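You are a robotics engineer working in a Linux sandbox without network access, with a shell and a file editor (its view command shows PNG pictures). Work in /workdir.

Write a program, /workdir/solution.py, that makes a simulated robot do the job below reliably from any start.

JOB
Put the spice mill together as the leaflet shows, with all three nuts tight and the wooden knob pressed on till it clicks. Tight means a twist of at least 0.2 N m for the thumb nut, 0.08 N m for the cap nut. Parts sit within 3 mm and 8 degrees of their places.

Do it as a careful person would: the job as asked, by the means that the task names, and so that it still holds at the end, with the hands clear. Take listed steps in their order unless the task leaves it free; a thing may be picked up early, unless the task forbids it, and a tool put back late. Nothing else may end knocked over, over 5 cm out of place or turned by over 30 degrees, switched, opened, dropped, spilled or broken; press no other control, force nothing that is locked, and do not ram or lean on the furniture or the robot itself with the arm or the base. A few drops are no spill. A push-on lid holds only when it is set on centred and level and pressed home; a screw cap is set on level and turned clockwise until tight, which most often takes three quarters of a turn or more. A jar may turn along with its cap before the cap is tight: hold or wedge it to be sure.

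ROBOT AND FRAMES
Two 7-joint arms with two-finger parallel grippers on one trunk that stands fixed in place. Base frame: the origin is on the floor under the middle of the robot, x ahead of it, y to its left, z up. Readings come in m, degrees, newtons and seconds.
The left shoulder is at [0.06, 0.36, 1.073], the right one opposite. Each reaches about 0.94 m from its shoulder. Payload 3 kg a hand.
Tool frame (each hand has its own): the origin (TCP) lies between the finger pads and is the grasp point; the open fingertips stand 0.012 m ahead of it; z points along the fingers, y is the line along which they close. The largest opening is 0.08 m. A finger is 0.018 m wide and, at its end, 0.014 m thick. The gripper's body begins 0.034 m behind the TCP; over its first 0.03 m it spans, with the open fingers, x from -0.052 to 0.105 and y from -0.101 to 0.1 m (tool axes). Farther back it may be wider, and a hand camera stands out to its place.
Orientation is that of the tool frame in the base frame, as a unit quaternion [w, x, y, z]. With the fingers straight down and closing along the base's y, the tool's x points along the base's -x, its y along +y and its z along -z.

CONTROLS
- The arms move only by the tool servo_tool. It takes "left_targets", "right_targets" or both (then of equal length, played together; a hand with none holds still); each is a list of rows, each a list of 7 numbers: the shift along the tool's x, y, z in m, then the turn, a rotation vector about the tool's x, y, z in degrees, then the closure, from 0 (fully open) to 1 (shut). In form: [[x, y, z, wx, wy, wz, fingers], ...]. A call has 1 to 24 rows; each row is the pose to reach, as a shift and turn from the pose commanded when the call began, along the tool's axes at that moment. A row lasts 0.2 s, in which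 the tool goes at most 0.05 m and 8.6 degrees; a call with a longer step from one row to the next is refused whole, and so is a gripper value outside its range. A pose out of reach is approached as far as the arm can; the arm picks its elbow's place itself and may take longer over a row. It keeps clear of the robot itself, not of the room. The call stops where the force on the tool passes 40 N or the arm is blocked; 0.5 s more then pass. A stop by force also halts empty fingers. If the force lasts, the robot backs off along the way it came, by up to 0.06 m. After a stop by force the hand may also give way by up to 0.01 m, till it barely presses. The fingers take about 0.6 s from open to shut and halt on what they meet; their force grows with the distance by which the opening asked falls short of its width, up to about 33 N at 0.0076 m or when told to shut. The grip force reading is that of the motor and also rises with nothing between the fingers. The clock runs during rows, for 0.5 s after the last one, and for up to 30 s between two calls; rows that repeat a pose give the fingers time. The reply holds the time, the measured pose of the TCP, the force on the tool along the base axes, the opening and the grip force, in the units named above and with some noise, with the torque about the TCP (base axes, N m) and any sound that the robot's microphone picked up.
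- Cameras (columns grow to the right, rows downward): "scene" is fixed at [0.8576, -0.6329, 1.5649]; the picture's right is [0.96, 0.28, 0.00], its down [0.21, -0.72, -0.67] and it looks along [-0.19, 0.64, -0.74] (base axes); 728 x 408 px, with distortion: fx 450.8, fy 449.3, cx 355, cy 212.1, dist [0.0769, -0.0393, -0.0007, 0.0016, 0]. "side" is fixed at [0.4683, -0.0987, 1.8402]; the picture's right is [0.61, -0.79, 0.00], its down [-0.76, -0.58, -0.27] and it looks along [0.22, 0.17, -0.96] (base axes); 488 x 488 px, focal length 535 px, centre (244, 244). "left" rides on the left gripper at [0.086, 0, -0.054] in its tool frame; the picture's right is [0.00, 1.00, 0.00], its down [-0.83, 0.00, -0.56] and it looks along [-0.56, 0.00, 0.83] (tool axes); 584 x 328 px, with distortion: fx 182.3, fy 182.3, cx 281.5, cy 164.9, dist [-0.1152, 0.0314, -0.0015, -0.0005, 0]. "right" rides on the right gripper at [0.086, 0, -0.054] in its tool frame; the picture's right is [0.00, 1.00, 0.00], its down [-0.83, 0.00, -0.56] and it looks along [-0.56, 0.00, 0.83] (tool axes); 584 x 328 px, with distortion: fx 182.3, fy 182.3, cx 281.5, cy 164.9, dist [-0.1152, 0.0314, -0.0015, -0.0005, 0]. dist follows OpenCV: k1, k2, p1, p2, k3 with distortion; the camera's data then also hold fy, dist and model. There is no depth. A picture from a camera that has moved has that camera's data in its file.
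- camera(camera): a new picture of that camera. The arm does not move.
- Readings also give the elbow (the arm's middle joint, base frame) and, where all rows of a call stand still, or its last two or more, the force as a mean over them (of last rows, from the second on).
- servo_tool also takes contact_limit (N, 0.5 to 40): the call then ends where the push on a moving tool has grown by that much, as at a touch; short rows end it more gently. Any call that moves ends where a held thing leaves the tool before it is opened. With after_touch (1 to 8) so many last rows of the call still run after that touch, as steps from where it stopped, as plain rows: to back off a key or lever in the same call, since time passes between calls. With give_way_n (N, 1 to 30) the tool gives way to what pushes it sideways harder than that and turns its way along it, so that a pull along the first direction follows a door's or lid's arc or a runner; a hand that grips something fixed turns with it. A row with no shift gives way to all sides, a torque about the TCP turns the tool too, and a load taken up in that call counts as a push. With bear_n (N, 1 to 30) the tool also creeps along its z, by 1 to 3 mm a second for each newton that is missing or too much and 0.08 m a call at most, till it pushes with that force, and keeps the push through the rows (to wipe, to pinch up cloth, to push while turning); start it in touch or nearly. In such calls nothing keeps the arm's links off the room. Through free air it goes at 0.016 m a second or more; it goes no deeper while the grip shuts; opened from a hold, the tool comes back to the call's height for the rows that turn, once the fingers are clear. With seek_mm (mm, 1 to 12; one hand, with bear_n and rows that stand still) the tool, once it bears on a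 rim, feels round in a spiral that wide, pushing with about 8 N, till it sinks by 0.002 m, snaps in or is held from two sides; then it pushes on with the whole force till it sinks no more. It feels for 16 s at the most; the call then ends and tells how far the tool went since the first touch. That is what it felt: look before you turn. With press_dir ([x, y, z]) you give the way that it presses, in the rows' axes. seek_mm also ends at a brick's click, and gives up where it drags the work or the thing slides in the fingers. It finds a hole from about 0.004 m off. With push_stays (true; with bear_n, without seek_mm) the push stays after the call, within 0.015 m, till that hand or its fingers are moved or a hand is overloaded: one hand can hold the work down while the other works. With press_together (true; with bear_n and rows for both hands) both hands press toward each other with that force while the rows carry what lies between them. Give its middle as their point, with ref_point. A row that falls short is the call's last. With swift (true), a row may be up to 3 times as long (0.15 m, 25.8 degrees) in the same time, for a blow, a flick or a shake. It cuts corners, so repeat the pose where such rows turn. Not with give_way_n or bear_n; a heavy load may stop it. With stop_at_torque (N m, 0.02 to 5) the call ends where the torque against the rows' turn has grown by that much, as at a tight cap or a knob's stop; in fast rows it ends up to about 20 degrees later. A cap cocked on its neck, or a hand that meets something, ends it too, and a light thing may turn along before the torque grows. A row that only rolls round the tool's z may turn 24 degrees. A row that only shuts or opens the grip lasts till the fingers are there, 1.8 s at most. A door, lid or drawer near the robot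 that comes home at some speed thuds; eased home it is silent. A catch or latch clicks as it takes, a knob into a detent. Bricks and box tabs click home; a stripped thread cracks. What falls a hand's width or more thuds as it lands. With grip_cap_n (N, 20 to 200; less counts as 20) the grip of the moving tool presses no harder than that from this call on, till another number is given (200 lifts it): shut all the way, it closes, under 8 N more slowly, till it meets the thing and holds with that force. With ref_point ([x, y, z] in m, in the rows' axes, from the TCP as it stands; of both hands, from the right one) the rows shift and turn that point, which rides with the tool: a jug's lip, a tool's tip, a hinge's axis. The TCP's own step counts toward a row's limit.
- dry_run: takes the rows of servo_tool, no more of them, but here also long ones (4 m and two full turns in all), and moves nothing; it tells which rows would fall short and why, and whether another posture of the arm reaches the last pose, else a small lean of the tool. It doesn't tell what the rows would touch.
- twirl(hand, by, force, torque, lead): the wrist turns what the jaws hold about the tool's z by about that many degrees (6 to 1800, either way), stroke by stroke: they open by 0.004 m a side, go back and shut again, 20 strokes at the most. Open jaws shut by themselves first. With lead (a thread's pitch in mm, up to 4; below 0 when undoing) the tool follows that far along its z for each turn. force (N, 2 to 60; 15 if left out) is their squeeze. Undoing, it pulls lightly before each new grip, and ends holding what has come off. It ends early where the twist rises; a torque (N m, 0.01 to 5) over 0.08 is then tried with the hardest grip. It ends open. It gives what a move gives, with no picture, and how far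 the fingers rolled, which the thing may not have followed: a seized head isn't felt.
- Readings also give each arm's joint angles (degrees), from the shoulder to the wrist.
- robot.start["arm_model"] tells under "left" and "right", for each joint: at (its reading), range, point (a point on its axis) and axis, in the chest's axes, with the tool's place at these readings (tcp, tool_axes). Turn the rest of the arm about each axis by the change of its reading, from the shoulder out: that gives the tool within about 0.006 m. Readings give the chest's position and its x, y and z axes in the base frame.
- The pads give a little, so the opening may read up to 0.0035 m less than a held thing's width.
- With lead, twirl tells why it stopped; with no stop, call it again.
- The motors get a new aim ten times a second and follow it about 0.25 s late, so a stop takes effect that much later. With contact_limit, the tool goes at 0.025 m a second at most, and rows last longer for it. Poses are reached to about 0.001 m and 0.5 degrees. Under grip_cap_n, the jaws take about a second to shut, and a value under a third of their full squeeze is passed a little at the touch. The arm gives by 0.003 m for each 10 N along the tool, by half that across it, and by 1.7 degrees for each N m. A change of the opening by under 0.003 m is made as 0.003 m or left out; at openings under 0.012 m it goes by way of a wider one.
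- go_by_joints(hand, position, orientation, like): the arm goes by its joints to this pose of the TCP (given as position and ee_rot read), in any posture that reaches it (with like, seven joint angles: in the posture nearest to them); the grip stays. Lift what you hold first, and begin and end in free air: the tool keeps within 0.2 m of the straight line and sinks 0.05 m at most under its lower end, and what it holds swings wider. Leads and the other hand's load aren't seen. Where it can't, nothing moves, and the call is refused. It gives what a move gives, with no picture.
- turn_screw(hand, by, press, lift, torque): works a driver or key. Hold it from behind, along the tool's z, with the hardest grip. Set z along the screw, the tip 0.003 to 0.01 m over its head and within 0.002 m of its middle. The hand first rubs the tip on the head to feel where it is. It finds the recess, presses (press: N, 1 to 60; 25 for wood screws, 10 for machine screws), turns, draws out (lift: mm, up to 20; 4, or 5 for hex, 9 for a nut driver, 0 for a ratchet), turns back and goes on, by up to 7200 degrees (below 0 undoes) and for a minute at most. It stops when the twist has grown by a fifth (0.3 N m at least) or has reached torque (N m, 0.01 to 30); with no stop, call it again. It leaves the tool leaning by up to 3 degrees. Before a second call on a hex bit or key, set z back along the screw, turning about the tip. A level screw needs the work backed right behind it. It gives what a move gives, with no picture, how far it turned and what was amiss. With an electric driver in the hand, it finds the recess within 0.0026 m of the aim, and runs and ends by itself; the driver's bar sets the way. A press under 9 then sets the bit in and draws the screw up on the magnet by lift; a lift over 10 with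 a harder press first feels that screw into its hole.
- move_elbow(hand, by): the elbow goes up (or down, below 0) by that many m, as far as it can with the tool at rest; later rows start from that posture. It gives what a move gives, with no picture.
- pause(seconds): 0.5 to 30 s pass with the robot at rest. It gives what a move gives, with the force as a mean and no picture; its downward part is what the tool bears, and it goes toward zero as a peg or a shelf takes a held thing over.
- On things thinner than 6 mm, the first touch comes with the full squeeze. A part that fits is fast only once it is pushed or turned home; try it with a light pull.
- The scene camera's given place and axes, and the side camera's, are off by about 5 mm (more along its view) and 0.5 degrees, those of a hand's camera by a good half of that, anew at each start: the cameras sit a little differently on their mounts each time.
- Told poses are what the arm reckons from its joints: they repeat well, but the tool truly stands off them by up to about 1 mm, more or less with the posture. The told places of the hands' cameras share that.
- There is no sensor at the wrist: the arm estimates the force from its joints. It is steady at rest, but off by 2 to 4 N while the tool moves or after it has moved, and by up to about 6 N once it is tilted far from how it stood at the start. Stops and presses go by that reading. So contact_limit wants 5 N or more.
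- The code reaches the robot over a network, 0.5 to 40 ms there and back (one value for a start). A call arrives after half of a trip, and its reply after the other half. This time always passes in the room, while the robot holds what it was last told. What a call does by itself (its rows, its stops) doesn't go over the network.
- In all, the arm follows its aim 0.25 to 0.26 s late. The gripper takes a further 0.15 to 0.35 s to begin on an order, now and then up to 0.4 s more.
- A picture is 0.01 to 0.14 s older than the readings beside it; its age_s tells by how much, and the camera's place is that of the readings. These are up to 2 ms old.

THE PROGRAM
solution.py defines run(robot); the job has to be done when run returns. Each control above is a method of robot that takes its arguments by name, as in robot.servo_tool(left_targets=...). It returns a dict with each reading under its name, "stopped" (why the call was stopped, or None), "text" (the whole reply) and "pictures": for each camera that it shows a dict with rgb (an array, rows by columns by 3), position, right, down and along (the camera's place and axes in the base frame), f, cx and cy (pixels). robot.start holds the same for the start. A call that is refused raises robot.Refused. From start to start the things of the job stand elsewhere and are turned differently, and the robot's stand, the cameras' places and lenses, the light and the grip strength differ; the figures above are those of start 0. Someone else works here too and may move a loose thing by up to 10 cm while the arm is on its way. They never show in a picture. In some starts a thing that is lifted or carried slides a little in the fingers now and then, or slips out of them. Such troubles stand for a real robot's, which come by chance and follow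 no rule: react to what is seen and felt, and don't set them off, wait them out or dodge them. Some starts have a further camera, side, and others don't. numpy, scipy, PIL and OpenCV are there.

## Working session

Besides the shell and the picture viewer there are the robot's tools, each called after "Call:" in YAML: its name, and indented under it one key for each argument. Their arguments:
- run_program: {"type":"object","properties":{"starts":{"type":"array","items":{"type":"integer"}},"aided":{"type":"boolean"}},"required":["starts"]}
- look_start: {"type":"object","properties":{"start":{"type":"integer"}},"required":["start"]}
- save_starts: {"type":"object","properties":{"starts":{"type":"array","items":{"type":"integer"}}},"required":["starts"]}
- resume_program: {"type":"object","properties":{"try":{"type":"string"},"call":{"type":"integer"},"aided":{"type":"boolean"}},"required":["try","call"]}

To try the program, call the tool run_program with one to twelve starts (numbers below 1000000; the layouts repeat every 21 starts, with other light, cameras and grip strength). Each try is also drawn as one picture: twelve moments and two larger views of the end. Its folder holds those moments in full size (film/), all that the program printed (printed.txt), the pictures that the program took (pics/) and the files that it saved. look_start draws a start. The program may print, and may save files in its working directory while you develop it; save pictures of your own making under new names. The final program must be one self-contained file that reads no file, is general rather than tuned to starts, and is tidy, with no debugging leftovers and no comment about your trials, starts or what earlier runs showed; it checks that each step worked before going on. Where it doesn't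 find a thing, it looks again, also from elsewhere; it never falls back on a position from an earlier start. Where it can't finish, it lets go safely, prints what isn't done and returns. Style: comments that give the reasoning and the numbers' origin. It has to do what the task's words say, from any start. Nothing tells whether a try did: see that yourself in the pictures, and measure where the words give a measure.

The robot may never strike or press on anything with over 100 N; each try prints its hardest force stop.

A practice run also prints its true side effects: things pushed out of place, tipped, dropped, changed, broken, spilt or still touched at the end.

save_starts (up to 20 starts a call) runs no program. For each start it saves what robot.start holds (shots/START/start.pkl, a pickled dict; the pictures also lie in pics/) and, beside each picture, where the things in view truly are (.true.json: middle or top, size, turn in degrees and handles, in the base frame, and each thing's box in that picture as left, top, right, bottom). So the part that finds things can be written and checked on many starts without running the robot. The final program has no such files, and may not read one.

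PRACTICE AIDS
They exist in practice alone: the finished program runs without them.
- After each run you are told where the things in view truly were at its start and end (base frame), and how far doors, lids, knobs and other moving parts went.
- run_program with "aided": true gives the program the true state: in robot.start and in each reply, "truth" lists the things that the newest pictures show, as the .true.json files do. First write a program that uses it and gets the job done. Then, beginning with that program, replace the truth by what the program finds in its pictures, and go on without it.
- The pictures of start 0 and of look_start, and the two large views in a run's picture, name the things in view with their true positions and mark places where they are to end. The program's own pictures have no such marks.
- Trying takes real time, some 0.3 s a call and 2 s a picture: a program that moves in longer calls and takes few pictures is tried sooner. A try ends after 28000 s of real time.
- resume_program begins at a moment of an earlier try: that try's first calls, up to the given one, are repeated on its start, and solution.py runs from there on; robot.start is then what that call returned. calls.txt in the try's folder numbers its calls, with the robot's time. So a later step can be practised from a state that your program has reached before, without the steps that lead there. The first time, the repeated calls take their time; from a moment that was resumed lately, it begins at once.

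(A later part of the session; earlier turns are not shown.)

```bash
cd /workdir && cat src/i_job.py; cat dv.py y1.py ed.py
```

```text
def spiral(step, rings):
    """Offsets round a point, nearest first."""
    return [heading(360 * (k + 0.5 * ring) / (6 * ring)) * step * ring for ring in range(1, rings + 1) for k in range(6 * ring)]


class Job(Eyes):
    """The handling of the parts."""

    keep_clear = np.zeros((0, 3))

    def feasible(self, options, pose):
        """The first of the plans in options, for a part at pose, that the arm's joints allow."""
        for plan in options[:40:4]:
            if all(plan.arm.posture(place @ plan.grip) is not None for place in (pose, plan.goal)):
                return plan
        return None

    def free_spots(self, part, cloud):
        """Places on the table where part can be set down with room round it, the best first."""
        spots = np.array([(x, y, TABLE) for x in range(630, 800, 20) for y in range(-320, 381, 20)], float)
        free = cKDTree(cloud[:, :2]).query(spots[:, :2])[0] - flat(part.shape.high - part.shape.low) / 2
        merit = np.minimum(free, 50) - 0.05 * np.linalg.norm(spots - part.pose.p, axis=1)
        chosen = []
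        for index in np.argsort(-merit):
            if free[index] > 5 and all(flat(spots[index] - spot) > 50 for spot in chosen):
                chosen.append(spots[index])
        return chosen

    def staging(self, part, takes, seat, way, keep_clear):
        """A plan that sets part down at a free spot from which it can be brought to seat."""
        cloud = self.cloud(part)
        middle = (part.shape.low + part.shape.high) / 2 * [1, 1, 0]
        spins = sorted(range(0, part.period, 20), key=lambda spin: abs(wrap(spin, part.period)))
        for spot in self.free_spots(part, np.vstack([cloud, keep_clear])):
            options = []
            for spin in spins if part.period > 90 else [0]:
                goal = Pose.upright(spot, part.pose.yaw + spin) @ Pose(-middle)
                first = plans(part, takes, goal, cloud)
                if first:
                    second = plans(part, grips(self.arms, part, goal, cloud, part.holds), seat, cloud, way) if seat else []
                    if second or not seat:
                        options.append((first[0].cost + (second[0].cost if seat else 0), first, second, goal))
            for _, first, second, goal in sorted(options, key=lambda option: option[0])[:3]:
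                plan = self.feasible(first, part.pose)
                if plan and (not seat or self.feasible(second, goal)):
                    return plan
        raise Mishap(f"there is no place to set the {part.name} down")

    def grasp(self, part, plan):
        """Close the fingers on part as plan says. False if it stands elsewhere than was thought, so that it needs a new plan."""
        arm, thought = plan.arm, part.pose
        arm.fingers(opening_for(plan.width))
        self.travel(arm, (part.pose @ plan.grip).shifted(Z * 48), part.pose @ plan.grip)
        self.confirm(arm, part, 6)
        if flat(part.pose.p - thought.p) > 4 or abs(wrap(part.pose.yaw - thought.yaw)) > 8:
            return False
        for height in (22, 0):
            if not arm.move((part.pose @ plan.grip).shifted(Z * height), step=5, contact_limit=7):
                raise Mishap(f"the fingers did not get down to the {part.name}")
            self.confirm(arm, part, 1.5)
        arm.settle(part.pose @ plan.grip)
        arm.fingers(0)
        if abs(arm.width - plan.width) > 2.5:
            raise Mishap(f"the fingers did not get the {part.name}")
        return True

    def pick(self, part, plan):
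        """Grasp part and lift it."""
        if not self.grasp(part, plan):
            return False
        # The pads have drawn the part to their middle and, if it has flats, into line with them.
        arm = plan.arm
        held = arm.pose.inverse() @ part.pose
        arm.load, arm.held, part.pose = part, held.shifted(Y * (plan.grip.inverse().p[1] - held.p[1])), None
        self.carry(arm, arm.pose.shifted(Z * 25))
        return True

    def carry(self, arm, goal, limit=10):
        """Move the held part slowly, through a tight place."""
        if not arm.move(goal, step=5, contact_limit=limit):
            raise Mishap(f"the {arm.load.name} was held up or lost")

    def release(self, arm, way=Z, by=50):
        """Open the jaws a little and draw the hand away."""
        part, arm.load = arm.load, None
        part.pose = arm.pose @ arm.held
        arm.fingers(arm.width + 6)
        if not arm.move(arm.pose.shifted(way * by), step=5, contact_limit=10):
            raise Mishap(f"the hand caught on something as it left the {part.name}")

    def lower(self, arm, tool, beyond=2.5):
        """Go down to tool until something bears the part; returns how far over tool that was."""
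        for _ in range(4):
            before = arm.pose.p[2]
            arm.move(tool.shifted(-Z * beyond), step=4, contact_limit=6)
            if arm.width < 1.5:
                raise Mishap(f"the {arm.load.name} was lost")
            if arm.pose.p[2] < tool.p[2] + 1 or arm.pose.p[2] > before - 0.6:
                break
        return arm.pose.p[2] - tool.p[2]

    def set_down(self, arm, goal):
        """Stand the held part on the table."""
        part, tool = arm.load, goal @ arm.held.inverse()
        self.travel(arm, tool.shifted(Z * 30), tool)
        self.lower(arm, tool, 1.0)
        self.release(arm)
        part.pose = Pose.upright([*part.pose.p[:2], TABLE], part.pose.yaw)

    def insert(self, arm, seat, short=0.0):
        """Lower the held part onto seat, given in the case's axes, or to short over it."""
        part = arm.load
        tool = self.case.pose @ seat @ arm.held.inverse()
        self.travel(arm, tool.shifted(Z * (part.entry + 8)), tool)
        self.sight(arm)
        goal = self.case.pose @ seat
        tool = goal @ arm.held.inverse()
        over, offset, spin = part.entry, np.zeros(3), 0
        offsets, spins = spiral(0.9, 3), [10, -10, 20, -20, 30]
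        while True:
            aim = tool.turned(Z, spin, goal.p).shifted(offset)
            arm.settle(aim.shifted(Z * (over + 2 if short >= 0 else part.entry + 2)), 0.5)
            over = self.lower(arm, aim.shifted(Z * min(short, 0)), 2.5) + min(short, 0)
            self.note("insert", arm, part, over, offset, spin)
            if over < short + 2 or part.key is not None and over < part.key - 4:
                return
            if not offsets:
                raise Mishap(f"the {part.name} does not go onto its place")
            arm.move(arm.pose.shifted(Z * (2 if short >= 0 else 13)))
            if part.key is not None and abs(over - part.key) < 3 and spins:
                spin = spins.pop(0)
            else:
                offset, spin = offsets.pop(0), 0

    def slide_in(self, arm, seat):
        """Slide the held drawer into its slot, and push it home."""
        drawer = arm.load
        self.travel(arm, *(self.case.pose @ seat.shifted(by) @ arm.held.inverse() for by in ([0, -90, 12], [0, -90, 0], [0, 0, 0])))
        self.sight(arm)
        # The slot is hardly 1.5 mm higher than the drawer, so its far end, tipped down by a degree, rides in on the base plate.
        tipped = seat.shifted(Z * 0.8).turned(X, -1.0)
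        for across, up in ((0, 0), (0.9, 0), (-0.9, 0), (0, -1), (0, 1), (1.8, 0), (-1.8, 0), (1, -1), (-1, -1), (1, 1), (-1, 1), (0, 2), (0, -2)):
            def tool(out):
                return self.case.pose @ tipped.shifted(X * across - Y * out + Z * up) @ arm.held.inverse()
            arm.settle(tool(86), 0.5)
            entered = arm.move(tool(72), step=2.5, contact_limit=6)
            self.note("slide", arm, drawer, entered, across, up)
            if arm.width < 1.5:
                raise Mishap("the drawer was lost")
            if entered:
                break
        else:
            raise Mishap("the drawer does not go into its slot")
        # The fingers stand 10 mm ahead of the drawer's front panel, so they let go 14 mm out.
        arm.move(self.case.pose @ seat.shifted(X * across - Y * 14 + Z * (up + 0.2)) @ arm.held.inverse(), step=4, contact_limit=7)
        self.note("slid", arm, drawer, (self.case.pose @ seat).inverse()((arm.pose @ arm.held).p))
        into = self.case.pose.R[:, 1]
        self.release(arm, -into, 40)
        arm.fingers(36)
        home = self.case.pose @ seat @ Pose([0, -8.5 - 14.9, 36], pointing(90, 45))
        arm.move(home.shifted(-into * 35))
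        arm.move(home.shifted(into * 1.5), step=3, contact_limit=6)
        out = (home.p - arm.pose.p) @ into
        self.note("pushed", arm, drawer, out)
        drawer.pose = (self.case.pose @ seat).shifted(-into * max(out, 0))
        arm.move(arm.pose.shifted(-into * 25))
        if out > 3.5:
            raise Mishap("the drawer is not home")

    def takes(self, part, holds):
        return grips(self.arms, part, part.pose, self.cloud(part), holds)

    def set_aside(self, part, keep_clear, seat=None, way=Z):
        """Move part to a free spot, away from the points of keep_clear."""
        for _ in range(4):
            plan = self.staging(part, self.takes(part, [*part.holds, *part.spare_holds]), seat, way, keep_clear)
            self.note("plan", part, plan)
            if self.pick(part, plan):
                return self.set_down(plan.arm, plan.goal)

    def loose(self, *but):
        return [part for part in self.standing(*but) if part.holds and not part.seated]

    def clear_way(self, swept, *but):
        """Set aside the loose parts that stand within 4 mm of the points of swept."""
        tree = cKDTree(swept)
        for part in self.loose(*but):
            if tree.query(part.pose(part.shape.skin))[0].min() < 4:
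                self.set_aside(part, swept)

    def rake(self, bar):
        """The bridge can be pinched only from the side or from above, where the arm's reach is short.
        Fingers that point outward reach farther: they go down behind it and draw it nearer."""
        out = bar.pose.R[:, 1] * np.sign(bar.pose.R[0, 1])
        fixed = self.cloud(*self.loose())
        pull = next((d for d in range(10, 150, 10) if grips(self.arms, bar, bar.pose.shifted(-out * d), fixed, bar.holds)), 140) + 10
        skin = bar.pose(BRIDGE.skin)
        self.clear_way(np.vstack([skin - out * d for d in range(0, pull + 22, 4)]), bar)
        cloud, options = self.cloud(bar), []
        for arm, tilt, along in itertools.product(self.arms, (25, 35, 45), (0, -12, 12)):
            # The fingertips' lowest corners run 2 mm over the table, and their backs meet the bar's upper edge.
            sin, cos = np.sin(np.radians(tilt)), np.cos(np.radians(tilt))
            touch = Pose(bar.pose(X * along) + out * (13 + 8 * sin / cos + 9 * cos - 12 * sin) + Z * (2 + 9 * sin + 12 * cos), pointing(bearing(out), tilt))
            cost = max(effort(arm, touch.shifted(out * d), 60, cloud) for d in (8, -pull / 2, -pull))
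            options.append((cost + tilt / 20 + abs(along) / 10, arm, bar.pose.inverse() @ touch))
        cost, arm, touch = min(options, key=lambda option: option[0])
        self.note("rake", arm, pull, cost)
        if cost == np.inf:
            raise Mishap("the bridge is out of reach")
        arm.fingers(60)
        self.travel(arm, (bar.pose @ touch).shifted(out * 8 + Z * 45))
        self.confirm(arm, bar, 6)
        touch = bar.pose @ touch
        done = arm.move(touch.shifted(out * 8), touch.shifted(-out * pull), step=5, contact_limit=10)
        bar.pose = bar.pose.shifted(out * min(0, (arm.pose.p - touch.p) @ out))
        arm.move(arm.pose.shifted(out * 4), arm.pose.shifted(out * 4 + Z * 45))
        if not done:
            raise Mishap("the bridge could not be drawn nearer")
        self.confirm(arm, bar, 8)

    def make_room(self, part):
        """Move the neighbour that keeps the hand from part, or draw part nearer."""
        for other in sorted(self.loose(part), key=lambda other: flat(other.pose.p - part.pose.p))[:3]:
            if grips(self.arms, part, part.pose, self.cloud(part, other), part.holds):
                return self.set_aside(other, part.pose(part.shape.skin))
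        if part.shape is not BRIDGE:
            raise Mishap(f"no hand can get at the {part.name}")
        self.rake(part)

    def fetch(self, part, seat, way=Z):
        """Get part into a hand, held so that it can go to seat; returns the plan."""
        for _ in range(8):
            takes = self.takes(part, part.holds)
            plan = self.feasible(plans(part, takes, seat, self.cloud(part), way), part.pose)
            self.note("plan", part, plan)
            if plan:
                if self.pick(part, plan):
                    return plan
            elif takes or self.takes(part, part.spare_holds):
                self.set_aside(part, self.keep_clear, seat, way)
            else:
                self.make_room(part)
        raise Mishap(f"the {part.name} could not be taken")

    def draw_case(self):
        """Nuts are turned by the upright left hand, which reaches 795 mm from its shoulder. If a stud stands farther off,
        slide the case nearer by the wall beside the drawer's slot: pulled higher up, it would tip."""
        case, shoulder = self.case.pose, self.arms[0].shoulder
        hovers = case([[STUDS[0], 0, 216], [STUDS[1], 0, 216], [0, 0, 248]])

        def reach(shift):
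            return max(stretch(shoulder, Pose(point + shift, pointing(0))) for point in hovers)

        if reach(0) < 714:
            return
        plate, holder = case(CASE.skin[CASE.skin[:, 2] < 30]), cKDTree(self.parts["holder"].pose(HOLDER.skin))
        shifts = (heading(way) * by for by in range(6, 46, 3) for way in (160, 170, 150, 180, 190, 200))
        shift = next((shift for shift in shifts if reach(shift) < 709 and holder.query(plate + shift)[0].min() > 5), None)
        if shift is None:
            raise Mishap("the case stands too far off")
        front, out = case @ Pose([0, -52, 14]), -case.R[:, 1]
        self.clear_way(np.vstack([*(plate + shift * share for share in (0.5, 1, 1.3)),
                                  *(front.shifted(shift * share + out * 110)(DRAWER.skin) for share in (0, 1))]))
        # At these tilts the fingers get so far into the slot, under its upper edge.
        grips = [front @ Pose([x, depth, 16.7], pointing(90, tilt)) for x in (-45.4, 45.4) for tilt, depth in ((55, 8), (50, 6), (45, 3))]
        cloud = self.cloud(self.case)
        cost, arm, grip = min(((max(effort(arm, grip.shifted(by), 56, cloud, out) for by in (0, shift)), arm, grip)
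                               for arm in self.arms for grip in grips if gap(grip, hand_boxes(56)[8:], case(CASE.skin)) > 4), key=lambda option: option[0])
        grip = case.inverse() @ grip
        self.note("draw", arm, shift, cost, grip)
        arm.fingers(56)
        self.travel(arm, (case @ grip).shifted(out * 45 + Z * 20), case @ grip, (case @ grip).shifted(shift + out * 45))
        self.see_case(arm)
        grip = self.case.pose @ grip
        if not arm.move(grip.shifted(out * 30), grip, step=5, contact_limit=7):
< truncated lines 278-300 >
...hifted(Z * 43), tool)
        self.see_case(arm)
        self.confirm(arm, nut, 1.5)
        tool = Pose(nut.pose([0, 0, 17]), tool.R)
        if not arm.move(tool, step=5, contact_limit=7):
            raise Mishap(f"the fingers did not get round the {nut.name}")
        arm.settle(tool, 0.4)
        return arm, tool

    def tighten(self, nut, torque):
        """Run a nut that sits on the start of its thread down, and tighten it."""
        arm, tool = self.over_nut(nut, bearing(nut.pose.p - self.arms[0].shoulder) + 130)
        for by, force in ((900, 15), (900, 15), (360, 15), (120, 60), (120, 60), (120, 60), (120, 60)):
            arm.reply = self.robot.twirl(hand=arm.name, by=by, force=force, torque=torque, lead=1.0)
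            self.note("twirl", arm, arm.winding(arm.pose) - arm.winding(tool), arm.reply["stopped"])
            tell(self, nut.name)
        nut.pose = self.case.pose @ nut.seat
        arm.move(arm.pose.shifted(Z * 45), step=5, contact_limit=10)

    def fence(self, crank):
        """The right tool's pose that has the far end of a crank at that pose between its fingers, clear of a hand on the cap nut.
        Until the cap nut is down, that end hangs up to 19 mm low."""
        easy = bearing(self.arms[1].shoulder - crank.p) + 50
        return Pose(crank([85, 0, -2]), turn(Z, easy + np.clip(wrap(crank.yaw - easy), -16, 16))) @ Pose(X * 5, pointing(0, -55))

    def tighten_cap(self, cap, torque):
        """The shaft would turn along with the cap nut, so the right hand keeps the crank from turning."""
        right, crank = self.arms[1], self.parts["crank"].pose
        fence = self.fence(crank)
        out = heading(fence.yaw)
        right.fingers(70)
        self.travel(right, fence.shifted(out * 25 + Z * 40), fence)
        if not right.move(fence, step=5, contact_limit=7):
            raise Mishap("the fingers did not get round the crank")
        right.fingers(26)
        self.note("fenced", right)
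        self.working = list(self.arms)
        arm, tool = self.over_nut(cap, fence.yaw + 180 + 45, alone=False)
        for k in range(24):
            arm.reply = self.robot.twirl(hand=arm.name, by=90, force=15, torque=torque, lead=1.0)
            arm.move(Pose([*tool.p[:2], max(arm.pose.p[2], tool.p[2] - 6)], tool.R))
        probe(self)
        cap.pose = self.case.pose @ cap.seat
        arm.move(arm.pose.shifted(Z * 45), step=5, contact_limit=10)
        right.fingers(50)
        right.move(fence.shifted(out * 40), step=5, contact_limit=10)

    def see_crank(self, arm, reach):
        """Take the turn of the mounted crank anew."""
        crank, view = self.parts["crank"], arm.look()
        hiding = [(part.shape, part.pose) for part in self.standing(crank) if part.seated and part.pose.p[2] > crank.pose.p[2]]
        pose, quality = fit([view], CRANK, crank.pose, [("spin", Z, reach)], hiding)
        self.note("confirm", view, crank, pose, quality)
        if quality < 0.4:
            raise Mishap("the crank is not where it was")
        crank.pose = pose
        if self.parts["knob"].seated:
            self.parts["knob"].pose = pose @ Pose([85, 0, 10])

    def aim_crank(self):
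        """Turn the crank by the tight cap nut until it points along the bridge, as on the leaflet."""
        crank, cap, arm = self.parts["crank"], self.parts["cap nut"], self.arms[0]
        for _ in range(4):
            self.travel(arm, Pose(cap.pose([0, 0, 60]), pointing(crank.pose.yaw + 180)))
            self.see_case(arm)
            self.see_crank(arm, 12)
            by = wrap(self.case.pose.yaw - crank.pose.yaw)
            if abs(by) < 3:
                return
            _, tool = self.over_nut(cap, crank.pose.yaw + 180)
            arm.fingers(0)
            arm.move(tool.turned(Z, by), contact_limit=15)
            crank.pose = crank.pose.turned(Z, wrap(arm.winding(arm.pose) - arm.winding(tool)))
            arm.fingers(36)
            arm.move(arm.pose.shifted(Z * 43), step=5, contact_limit=10)
        raise Mishap("the crank does not stay where it is turned")

    def mount(self, part):
        """Bring part to its seat."""
        seat, case = part.seat, self.case.pose
        if part.name in ("cone", "crank"):
            seat = seat.turned(Z, wrap(self.parts["shaft"].pose.yaw - case.yaw, 60))
        if part.name == "crank":
            seat = min((seat.turned(Z, spin) for spin in (0, -60, 60)), key=lambda seat: abs(wrap((case @ seat).yaw - bearing(self.arms[1].shoulder - case.p) - 50)))
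        if part.name == "knob":
            seat = case.inverse() @ self.parts["crank"].pose @ Pose([85, 0, 10])
        if part.name == "drawer":
            out = case @ seat.shifted(-Y * 92)
            self.keep_clear = np.vstack([out.shifted(case.R[:, 1] * d)(part.shape.skin) for d in (-28, 0, 40)])
            self.clear_way(self.keep_clear, part)
            plan = self.fetch(part, case @ seat.shifted(-Y * 14), -case.R[:, 1])
            self.slide_in(plan.arm, seat)
            self.keep_clear = np.zeros((0, 3))
        else:
            plan = self.fetch(part, case @ seat)
            arm, seat = plan.arm, case.inverse() @ plan.goal
            self.insert(arm, seat, part.short)
            yaw = (arm.pose @ arm.held).yaw
            if part.shape is KNOB:
                self.press(arm, seat)
            else:
                self.release(arm)
            part.pose = Pose.upright(self.case.pose(seat.p + Z * part.short), yaw)
        part.seated = True

# ---------- dev harness ----------
import json, pickle, time, traceback
NAMES={'mill case':('case',(0,0,0)),'spice drawer':('drawer',(0,-28,0)),'mill shaft':('shaft',(0,0,0)),'cone burr':('cone',(0,0,0)),'ring burr':('ring',(0,0,0)),
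 'brass hopper':('hopper',(0,0,0)),'iron bridge':('bridge',(0,0,0)),'bronze bush':('bush',(0,0,0)),'spacer ring':('spacer',(0,0,0)),'crank arm':('crank',(-42,0,0)),
 'thumb nut':('thumb nut',(0,0,0)),'cap nut':('cap nut',(0,0,0)),'wooden knob':('knob',(0,0,0)),'shaft holder':('holder',(0,0,0)),'mill leaflet':('leaflet',(0,0,0))}
ORDER=['drawer','shaft','cone','ring','hopper','bridge','bush','thumb nut','second thumb nut','spacer','crank','cap nut','knob']
def truth(*rs):
    T={}; seen=set()
    for r in rs:
      for t in r.get('truth') or []:
        k=(t['name'],tuple(t['centre']))
        if t['name'] in NAMES and k not in seen:
            seen.add(k); n,off=NAMES[t['name']]
            P=Pose.upright([t['centre'][0]*1000,t['centre'][1]*1000,t['foot_top_z'][0]*1000],t['yaw'])@Pose(off); P.tilt=t['tilt']; P.top=t['foot_top_z'][1]*1000; P.raw=t
            T['second '+n if n in T and n=='thumb nut' else n]=P
    return T
def show(P): return f"{P.p.round(1)} yaw {P.yaw:.1f} lean {P.lean:.1f}"
def keep(v,name):
    pickle.dump({k:(dict(p=x.p,R=x.R) if isinstance(x,Pose) else x) for k,x in v.__dict__.items() if k not in('smooth','cache','tones')}|{'rgb':v.rgb.astype(np.uint8)},open(name+'.pkl','wb'))
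def loadv(name):
    d=pickle.load(open(name if name.endswith('.pkl') else name+'.pkl','rb')); v=View.__new__(View)
    for k,x in d.items(): setattr(v,k,Pose(x['p'],x['R']) if isinstance(x,dict) else x)
    v.rgb=v.rgb.astype(np.float32); v.smooth=cv2.GaussianBlur(v.rgb,(0,0),0.6); return v
def overlay(v,items,name,s=3):
    im=cv2.resize(v.rgb.astype(np.uint8),None,fx=s,fy=s,interpolation=cv2.INTER_CUBIC)
    for sh,pose in items:
        t=Trace(v,sh,pose,3,[i for i in items if i[0] is not sh])
        if len(t.points)==0: continue
        f,w=t.peaks(1.0)
        for (a,b),k in zip((t.pixels+0.5)*s-0.5,w*(abs(f)<1)): cv2.circle(im,(int(round(a)),int(round(b))),1,(0,255,0) if k>0.2 else (255,0,255),-1)
    cv2.imwrite(name+'.png',im[...,::-1])
Arm.squeeze=property(lambda a:a.read("grasp_force")); Arm.force=property(lambda a:np.array(a.reply.get(f"{a.name}_mean force",a.read("wrist_force"))))
def state(a):
    r=a.reply; stop=(r['stopped'] or '').split(':',1)[-1][:50]
    extra={k:v for k,v in r.items() if not k.startswith(('left_','right_','chest','stop')) and k not in('t','text','pictures','truth','arm_model') and 'allow a turn' not in k}
    return f"t={r['t']:.0f} p={a.pose.p.round(1)} F={a.force.round(1)} Mz={a.read('moment')[2]:.2f} w={a.width:.1f} g={a.squeeze} {stop} {extra or ''}"
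COUNT=[0]
def note(self,what,*x):
    COUNT[0]+=1; n=COUNT[0]
    if what=='plan':
        p,q=x; print(f"plan {p.name} at {show(p.pose)}:",q and f"{q.arm.name} cost {q.cost:.1f} tilt {180-q.grip.lean:.0f} wind {q.arm.winding(p.pose@q.grip):.0f}->{q.arm.winding(q.goal@q.grip):.0f} goal {show(q.goal)} t={q.arm.reply['t']:.0f} J={np.round(q.arm.read('joint angles')).astype(int)}")
    elif what=='confirm':
        v,p,pose,q=x; print(f"  #{n} confirm {p.name} moved {(pose.p-p.pose.p)[:2].round(1)} {wrap(pose.yaw-p.pose.yaw):.1f} q {q:.2f}"); v.meta=(p.name,pose.p,pose.R); keep(v,f"v{n:03d}_confirm_{p.name}")
    elif what=='sight':
        v,a,pose,q,case,cq=x; p0=a.pose@a.held; print(f"  #{n} sight {a.load.name} moved {(pose.p-p0.p).round(1)} {wrap(pose.yaw-p0.yaw):.1f} q {q:.2f} | case {(case.p-self.case.pose.p).round(1)} {wrap(case.yaw-self.case.pose.yaw):.1f} q {cq:.2f} w={a.width:.1f}")
        v.meta=(a.load.name,p0.p,p0.R,case.p,case.R); keep(v,f"v{n:03d}_sight_{a.load.name}")
    elif what=='mount':
        a,case,q=x; print('mount',a.name,a.mount.p.round(2),Rotation.from_matrix(a.mount.R).as_rotvec(degrees=True).round(2),show(case),round(q,2))
    else:
        print(' ',what,*[state(i) if isinstance(i,Arm) else i.name if isinstance(i,Part) else show(i) if isinstance(i,Pose) else np.round(i,2) if isinstance(i,(float,np.ndarray)) else i for i in x])
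Bench.note=note
def alltruth(robot,*cams):
    rs=[]
    for c in cams or ('scene','side'):
        try: rs.append(robot.camera(camera=c))
        except robot.Refused: pass
    return truth(*rs)
def tell(job,*names,cams=()):
    T=alltruth(job.robot,*cams)
    for n in names:
        for m in T:
            if m.endswith(n.replace('second ','')):
                P=T[m]; C=T.get('case',job.case.pose); print('    truth',m,P.p.round(1),'tilt',P.tilt,'| in case',(C.inverse()@P).p.round(1),round(wrap(P.yaw-C.yaw)))
    return T
def true_survey(job,T,names=None):
    for n,p in job.parts.items():
        if not p.seated and n in T and (names is None or n in names) and 'thumb' not in n: p.pose=Pose.upright([*T[n].p[:2],TABLE+7*(n=='shaft')],T[n].yaw)
    loose=[T[n] for n in T if 'thumb' in n and T[n].p[2]<800]
    for n in('thumb nut','second thumb nut'):
        if not job.parts[n].seated and loose: P=loose.pop(0); job.parts[n].pose=Pose.upright([*P.p[:2],TABLE],P.yaw)
def dump(job,name):
    pickle.dump(dict(parts={n:(p.pose and (p.pose.p,p.pose.R),p.seated) for n,p in job.parts.items()},arms=[(a.mount.p,a.mount.R,a.load and a.load.name,a.held and (a.held.p,a.held.R)) for a in job.arms],working=[a.name for a in job.working]),open(name+'.state','wb'))
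    print('   dumped',name,'t',max(a.reply['t'] for a in job.arms))
def restore(job,d):
    for n,(P,s) in d['parts'].items():
        if n in job.parts: job.parts[n].pose=P and Pose(*P); job.parts[n].seated=s
    for a,(p,R,l,h) in zip(job.arms,d['arms']): a.mount=Pose(p,R); a.load=l and job.parts[l]; a.held=h and Pose(*h)
    job.working=[a for a in job.arms if a.name in d['working']]

import builtins
LOG=[]
def print(*a,**k):
    if not LOG: LOG.append(open('log.txt','w'))
    builtins.print(*a,file=LOG[0],flush=True)
def probe(job):
    robot=job.robot; L,R=job.arms; crank=job.parts['crank']
    tool=L.pose; t=np.cross(Z,heading(crank.pose.yaw))
    def rd():
        r=robot.pause(seconds=1.0); L.reply=r; R.reply=r
        return float(R.force@t*0.085), L.read('moment')[2]
    print('base',np.round([rd() for _ in range(3)],3).tolist(), [k for k in L.reply if 'mean' in k or 'moment' in k])
    for rep in range(3):
        L.move(tool); L.fingers(0); out=[]
        for a in range(4,93,4):
            L.move(tool.turned(Z,-a)); out.append(rd())
        print('right',[round(o[0],3) for o in out]); print('left',[round(o[1],2) for o in out]); tell(job,'cap nut','crank','cone')
        L.fingers(36); print('open',rd())
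    for q in (0.08,0.09,0.10,0.11,0.12,0.13):
        L.move(tool); t0=L.reply['t']; L.reply=robot.twirl(hand='left',by=90,force=15,torque=q,lead=1.0); print(q,round(L.reply['t']-t0),state(L),L.reply['stopped'])
def press(self,a,seat):
    tell(self,'knob','crank','cap nut'); P=a.pose
    for d in range(1,20):
        a.move(P.shifted(-Z*d),step=1); h=a.reply.get('heard'); a.reply=self.robot.pause(seconds=1); print('  press',d,h,state(a)); 
        if d%3==0 or h: tell(self,'knob','crank','cap nut','case')
        if h or a.force[2]>32: break
    a.move(P.shifted(Z*6),step=2); self.release(a); tell(self,'knob','crank','cap nut','case')
Job.press=press
def run(robot):
    job=Job(robot); L,R=job.arms; T=truth(robot.start); true_survey(job,T)
    for a in (R,L):
        job.calibrate(a); T.update(alltruth(robot,a.name)); true_survey(job,T,[n for n in T if n!='case'])
    try: work(job)
    except Exception: print(traceback.format_exc(),[state(a) for a in job.arms]); tell(job,'case','crank','cap nut')
    builtins.print([n for n,p in job.parts.items() if p.holds and not p.seated])
def look(job,p):
    a=job.working[0]; job.overlook(a,max(p.pose.p[2]-TABLE,110)); v=a.look(); 
    case,cq=fit([v],CASE,job.case.pose,on_top(3,1),job.hiding(job.case,100)); P=case@job.case.pose.inverse()@p.pose
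    Q,q=fit([v],p.shape,P,[("slide",Z,20)] if p.name!='drawer' else [("slide",case.R[:,1],10)],job.hiding(p))
    print('  inspect',p.name,(case.p-job.case.pose.p).round(1),round(cq,2),'off',(Q.p-P.p).round(1),round(q,2),state(a))
    v.meta=(p.name,P.p,P.R,case.p,case.R); keep(v,'ins_'+p.name)
def work(job):
    job.draw_case(); job.draw_case(); tell(job,'case')
    for n in ORDER:
        p=job.parts[n]
        for attempt in range(4):
            try: job.mount(p); look(job,p); tell(job,n); dump(job,n); break
            except Mishap as e:
                print('MISHAP',e,[state(a) for a in job.working]); a=job.working[0]
                if a.load and a.width>1.5: tell(job,n); return
                a.load=None; a.fingers(60); a.move(a.pose.shifted(Z*40)); T=tell(job,n); true_survey(job,T,[n])
                if T[n].tilt>10: return
        else: return
        if n=='second thumb nut':
            job.tighten(p,0.3); job.tighten(job.parts['thumb nut'],0.3)
        if n=='cap nut': job.tighten_cap(p,0.15); job.aim_crank(); tell(job,'crank','cap nut')
    job.aim_crank(); tell(job,'crank','knob','case')
    for a in job.arms: job.park(a)
def sub(f,a,b,cnt=1):
    f='src/'+f if not f.startswith(('dv','y','src')) else f
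    s=open(f).read(); assert a in s,(f,a); open(f,'w').write(s.replace(a,b,cnt))
def between(f,a,b,new):
    f='src/'+f if not f.startswith(('dv','y','src')) else f
    s=open(f).read(); i=s.index(a); j=s.index(b,i+1) if b else len(s); open(f,'w').write(s[:i]+new+s[j:])
```

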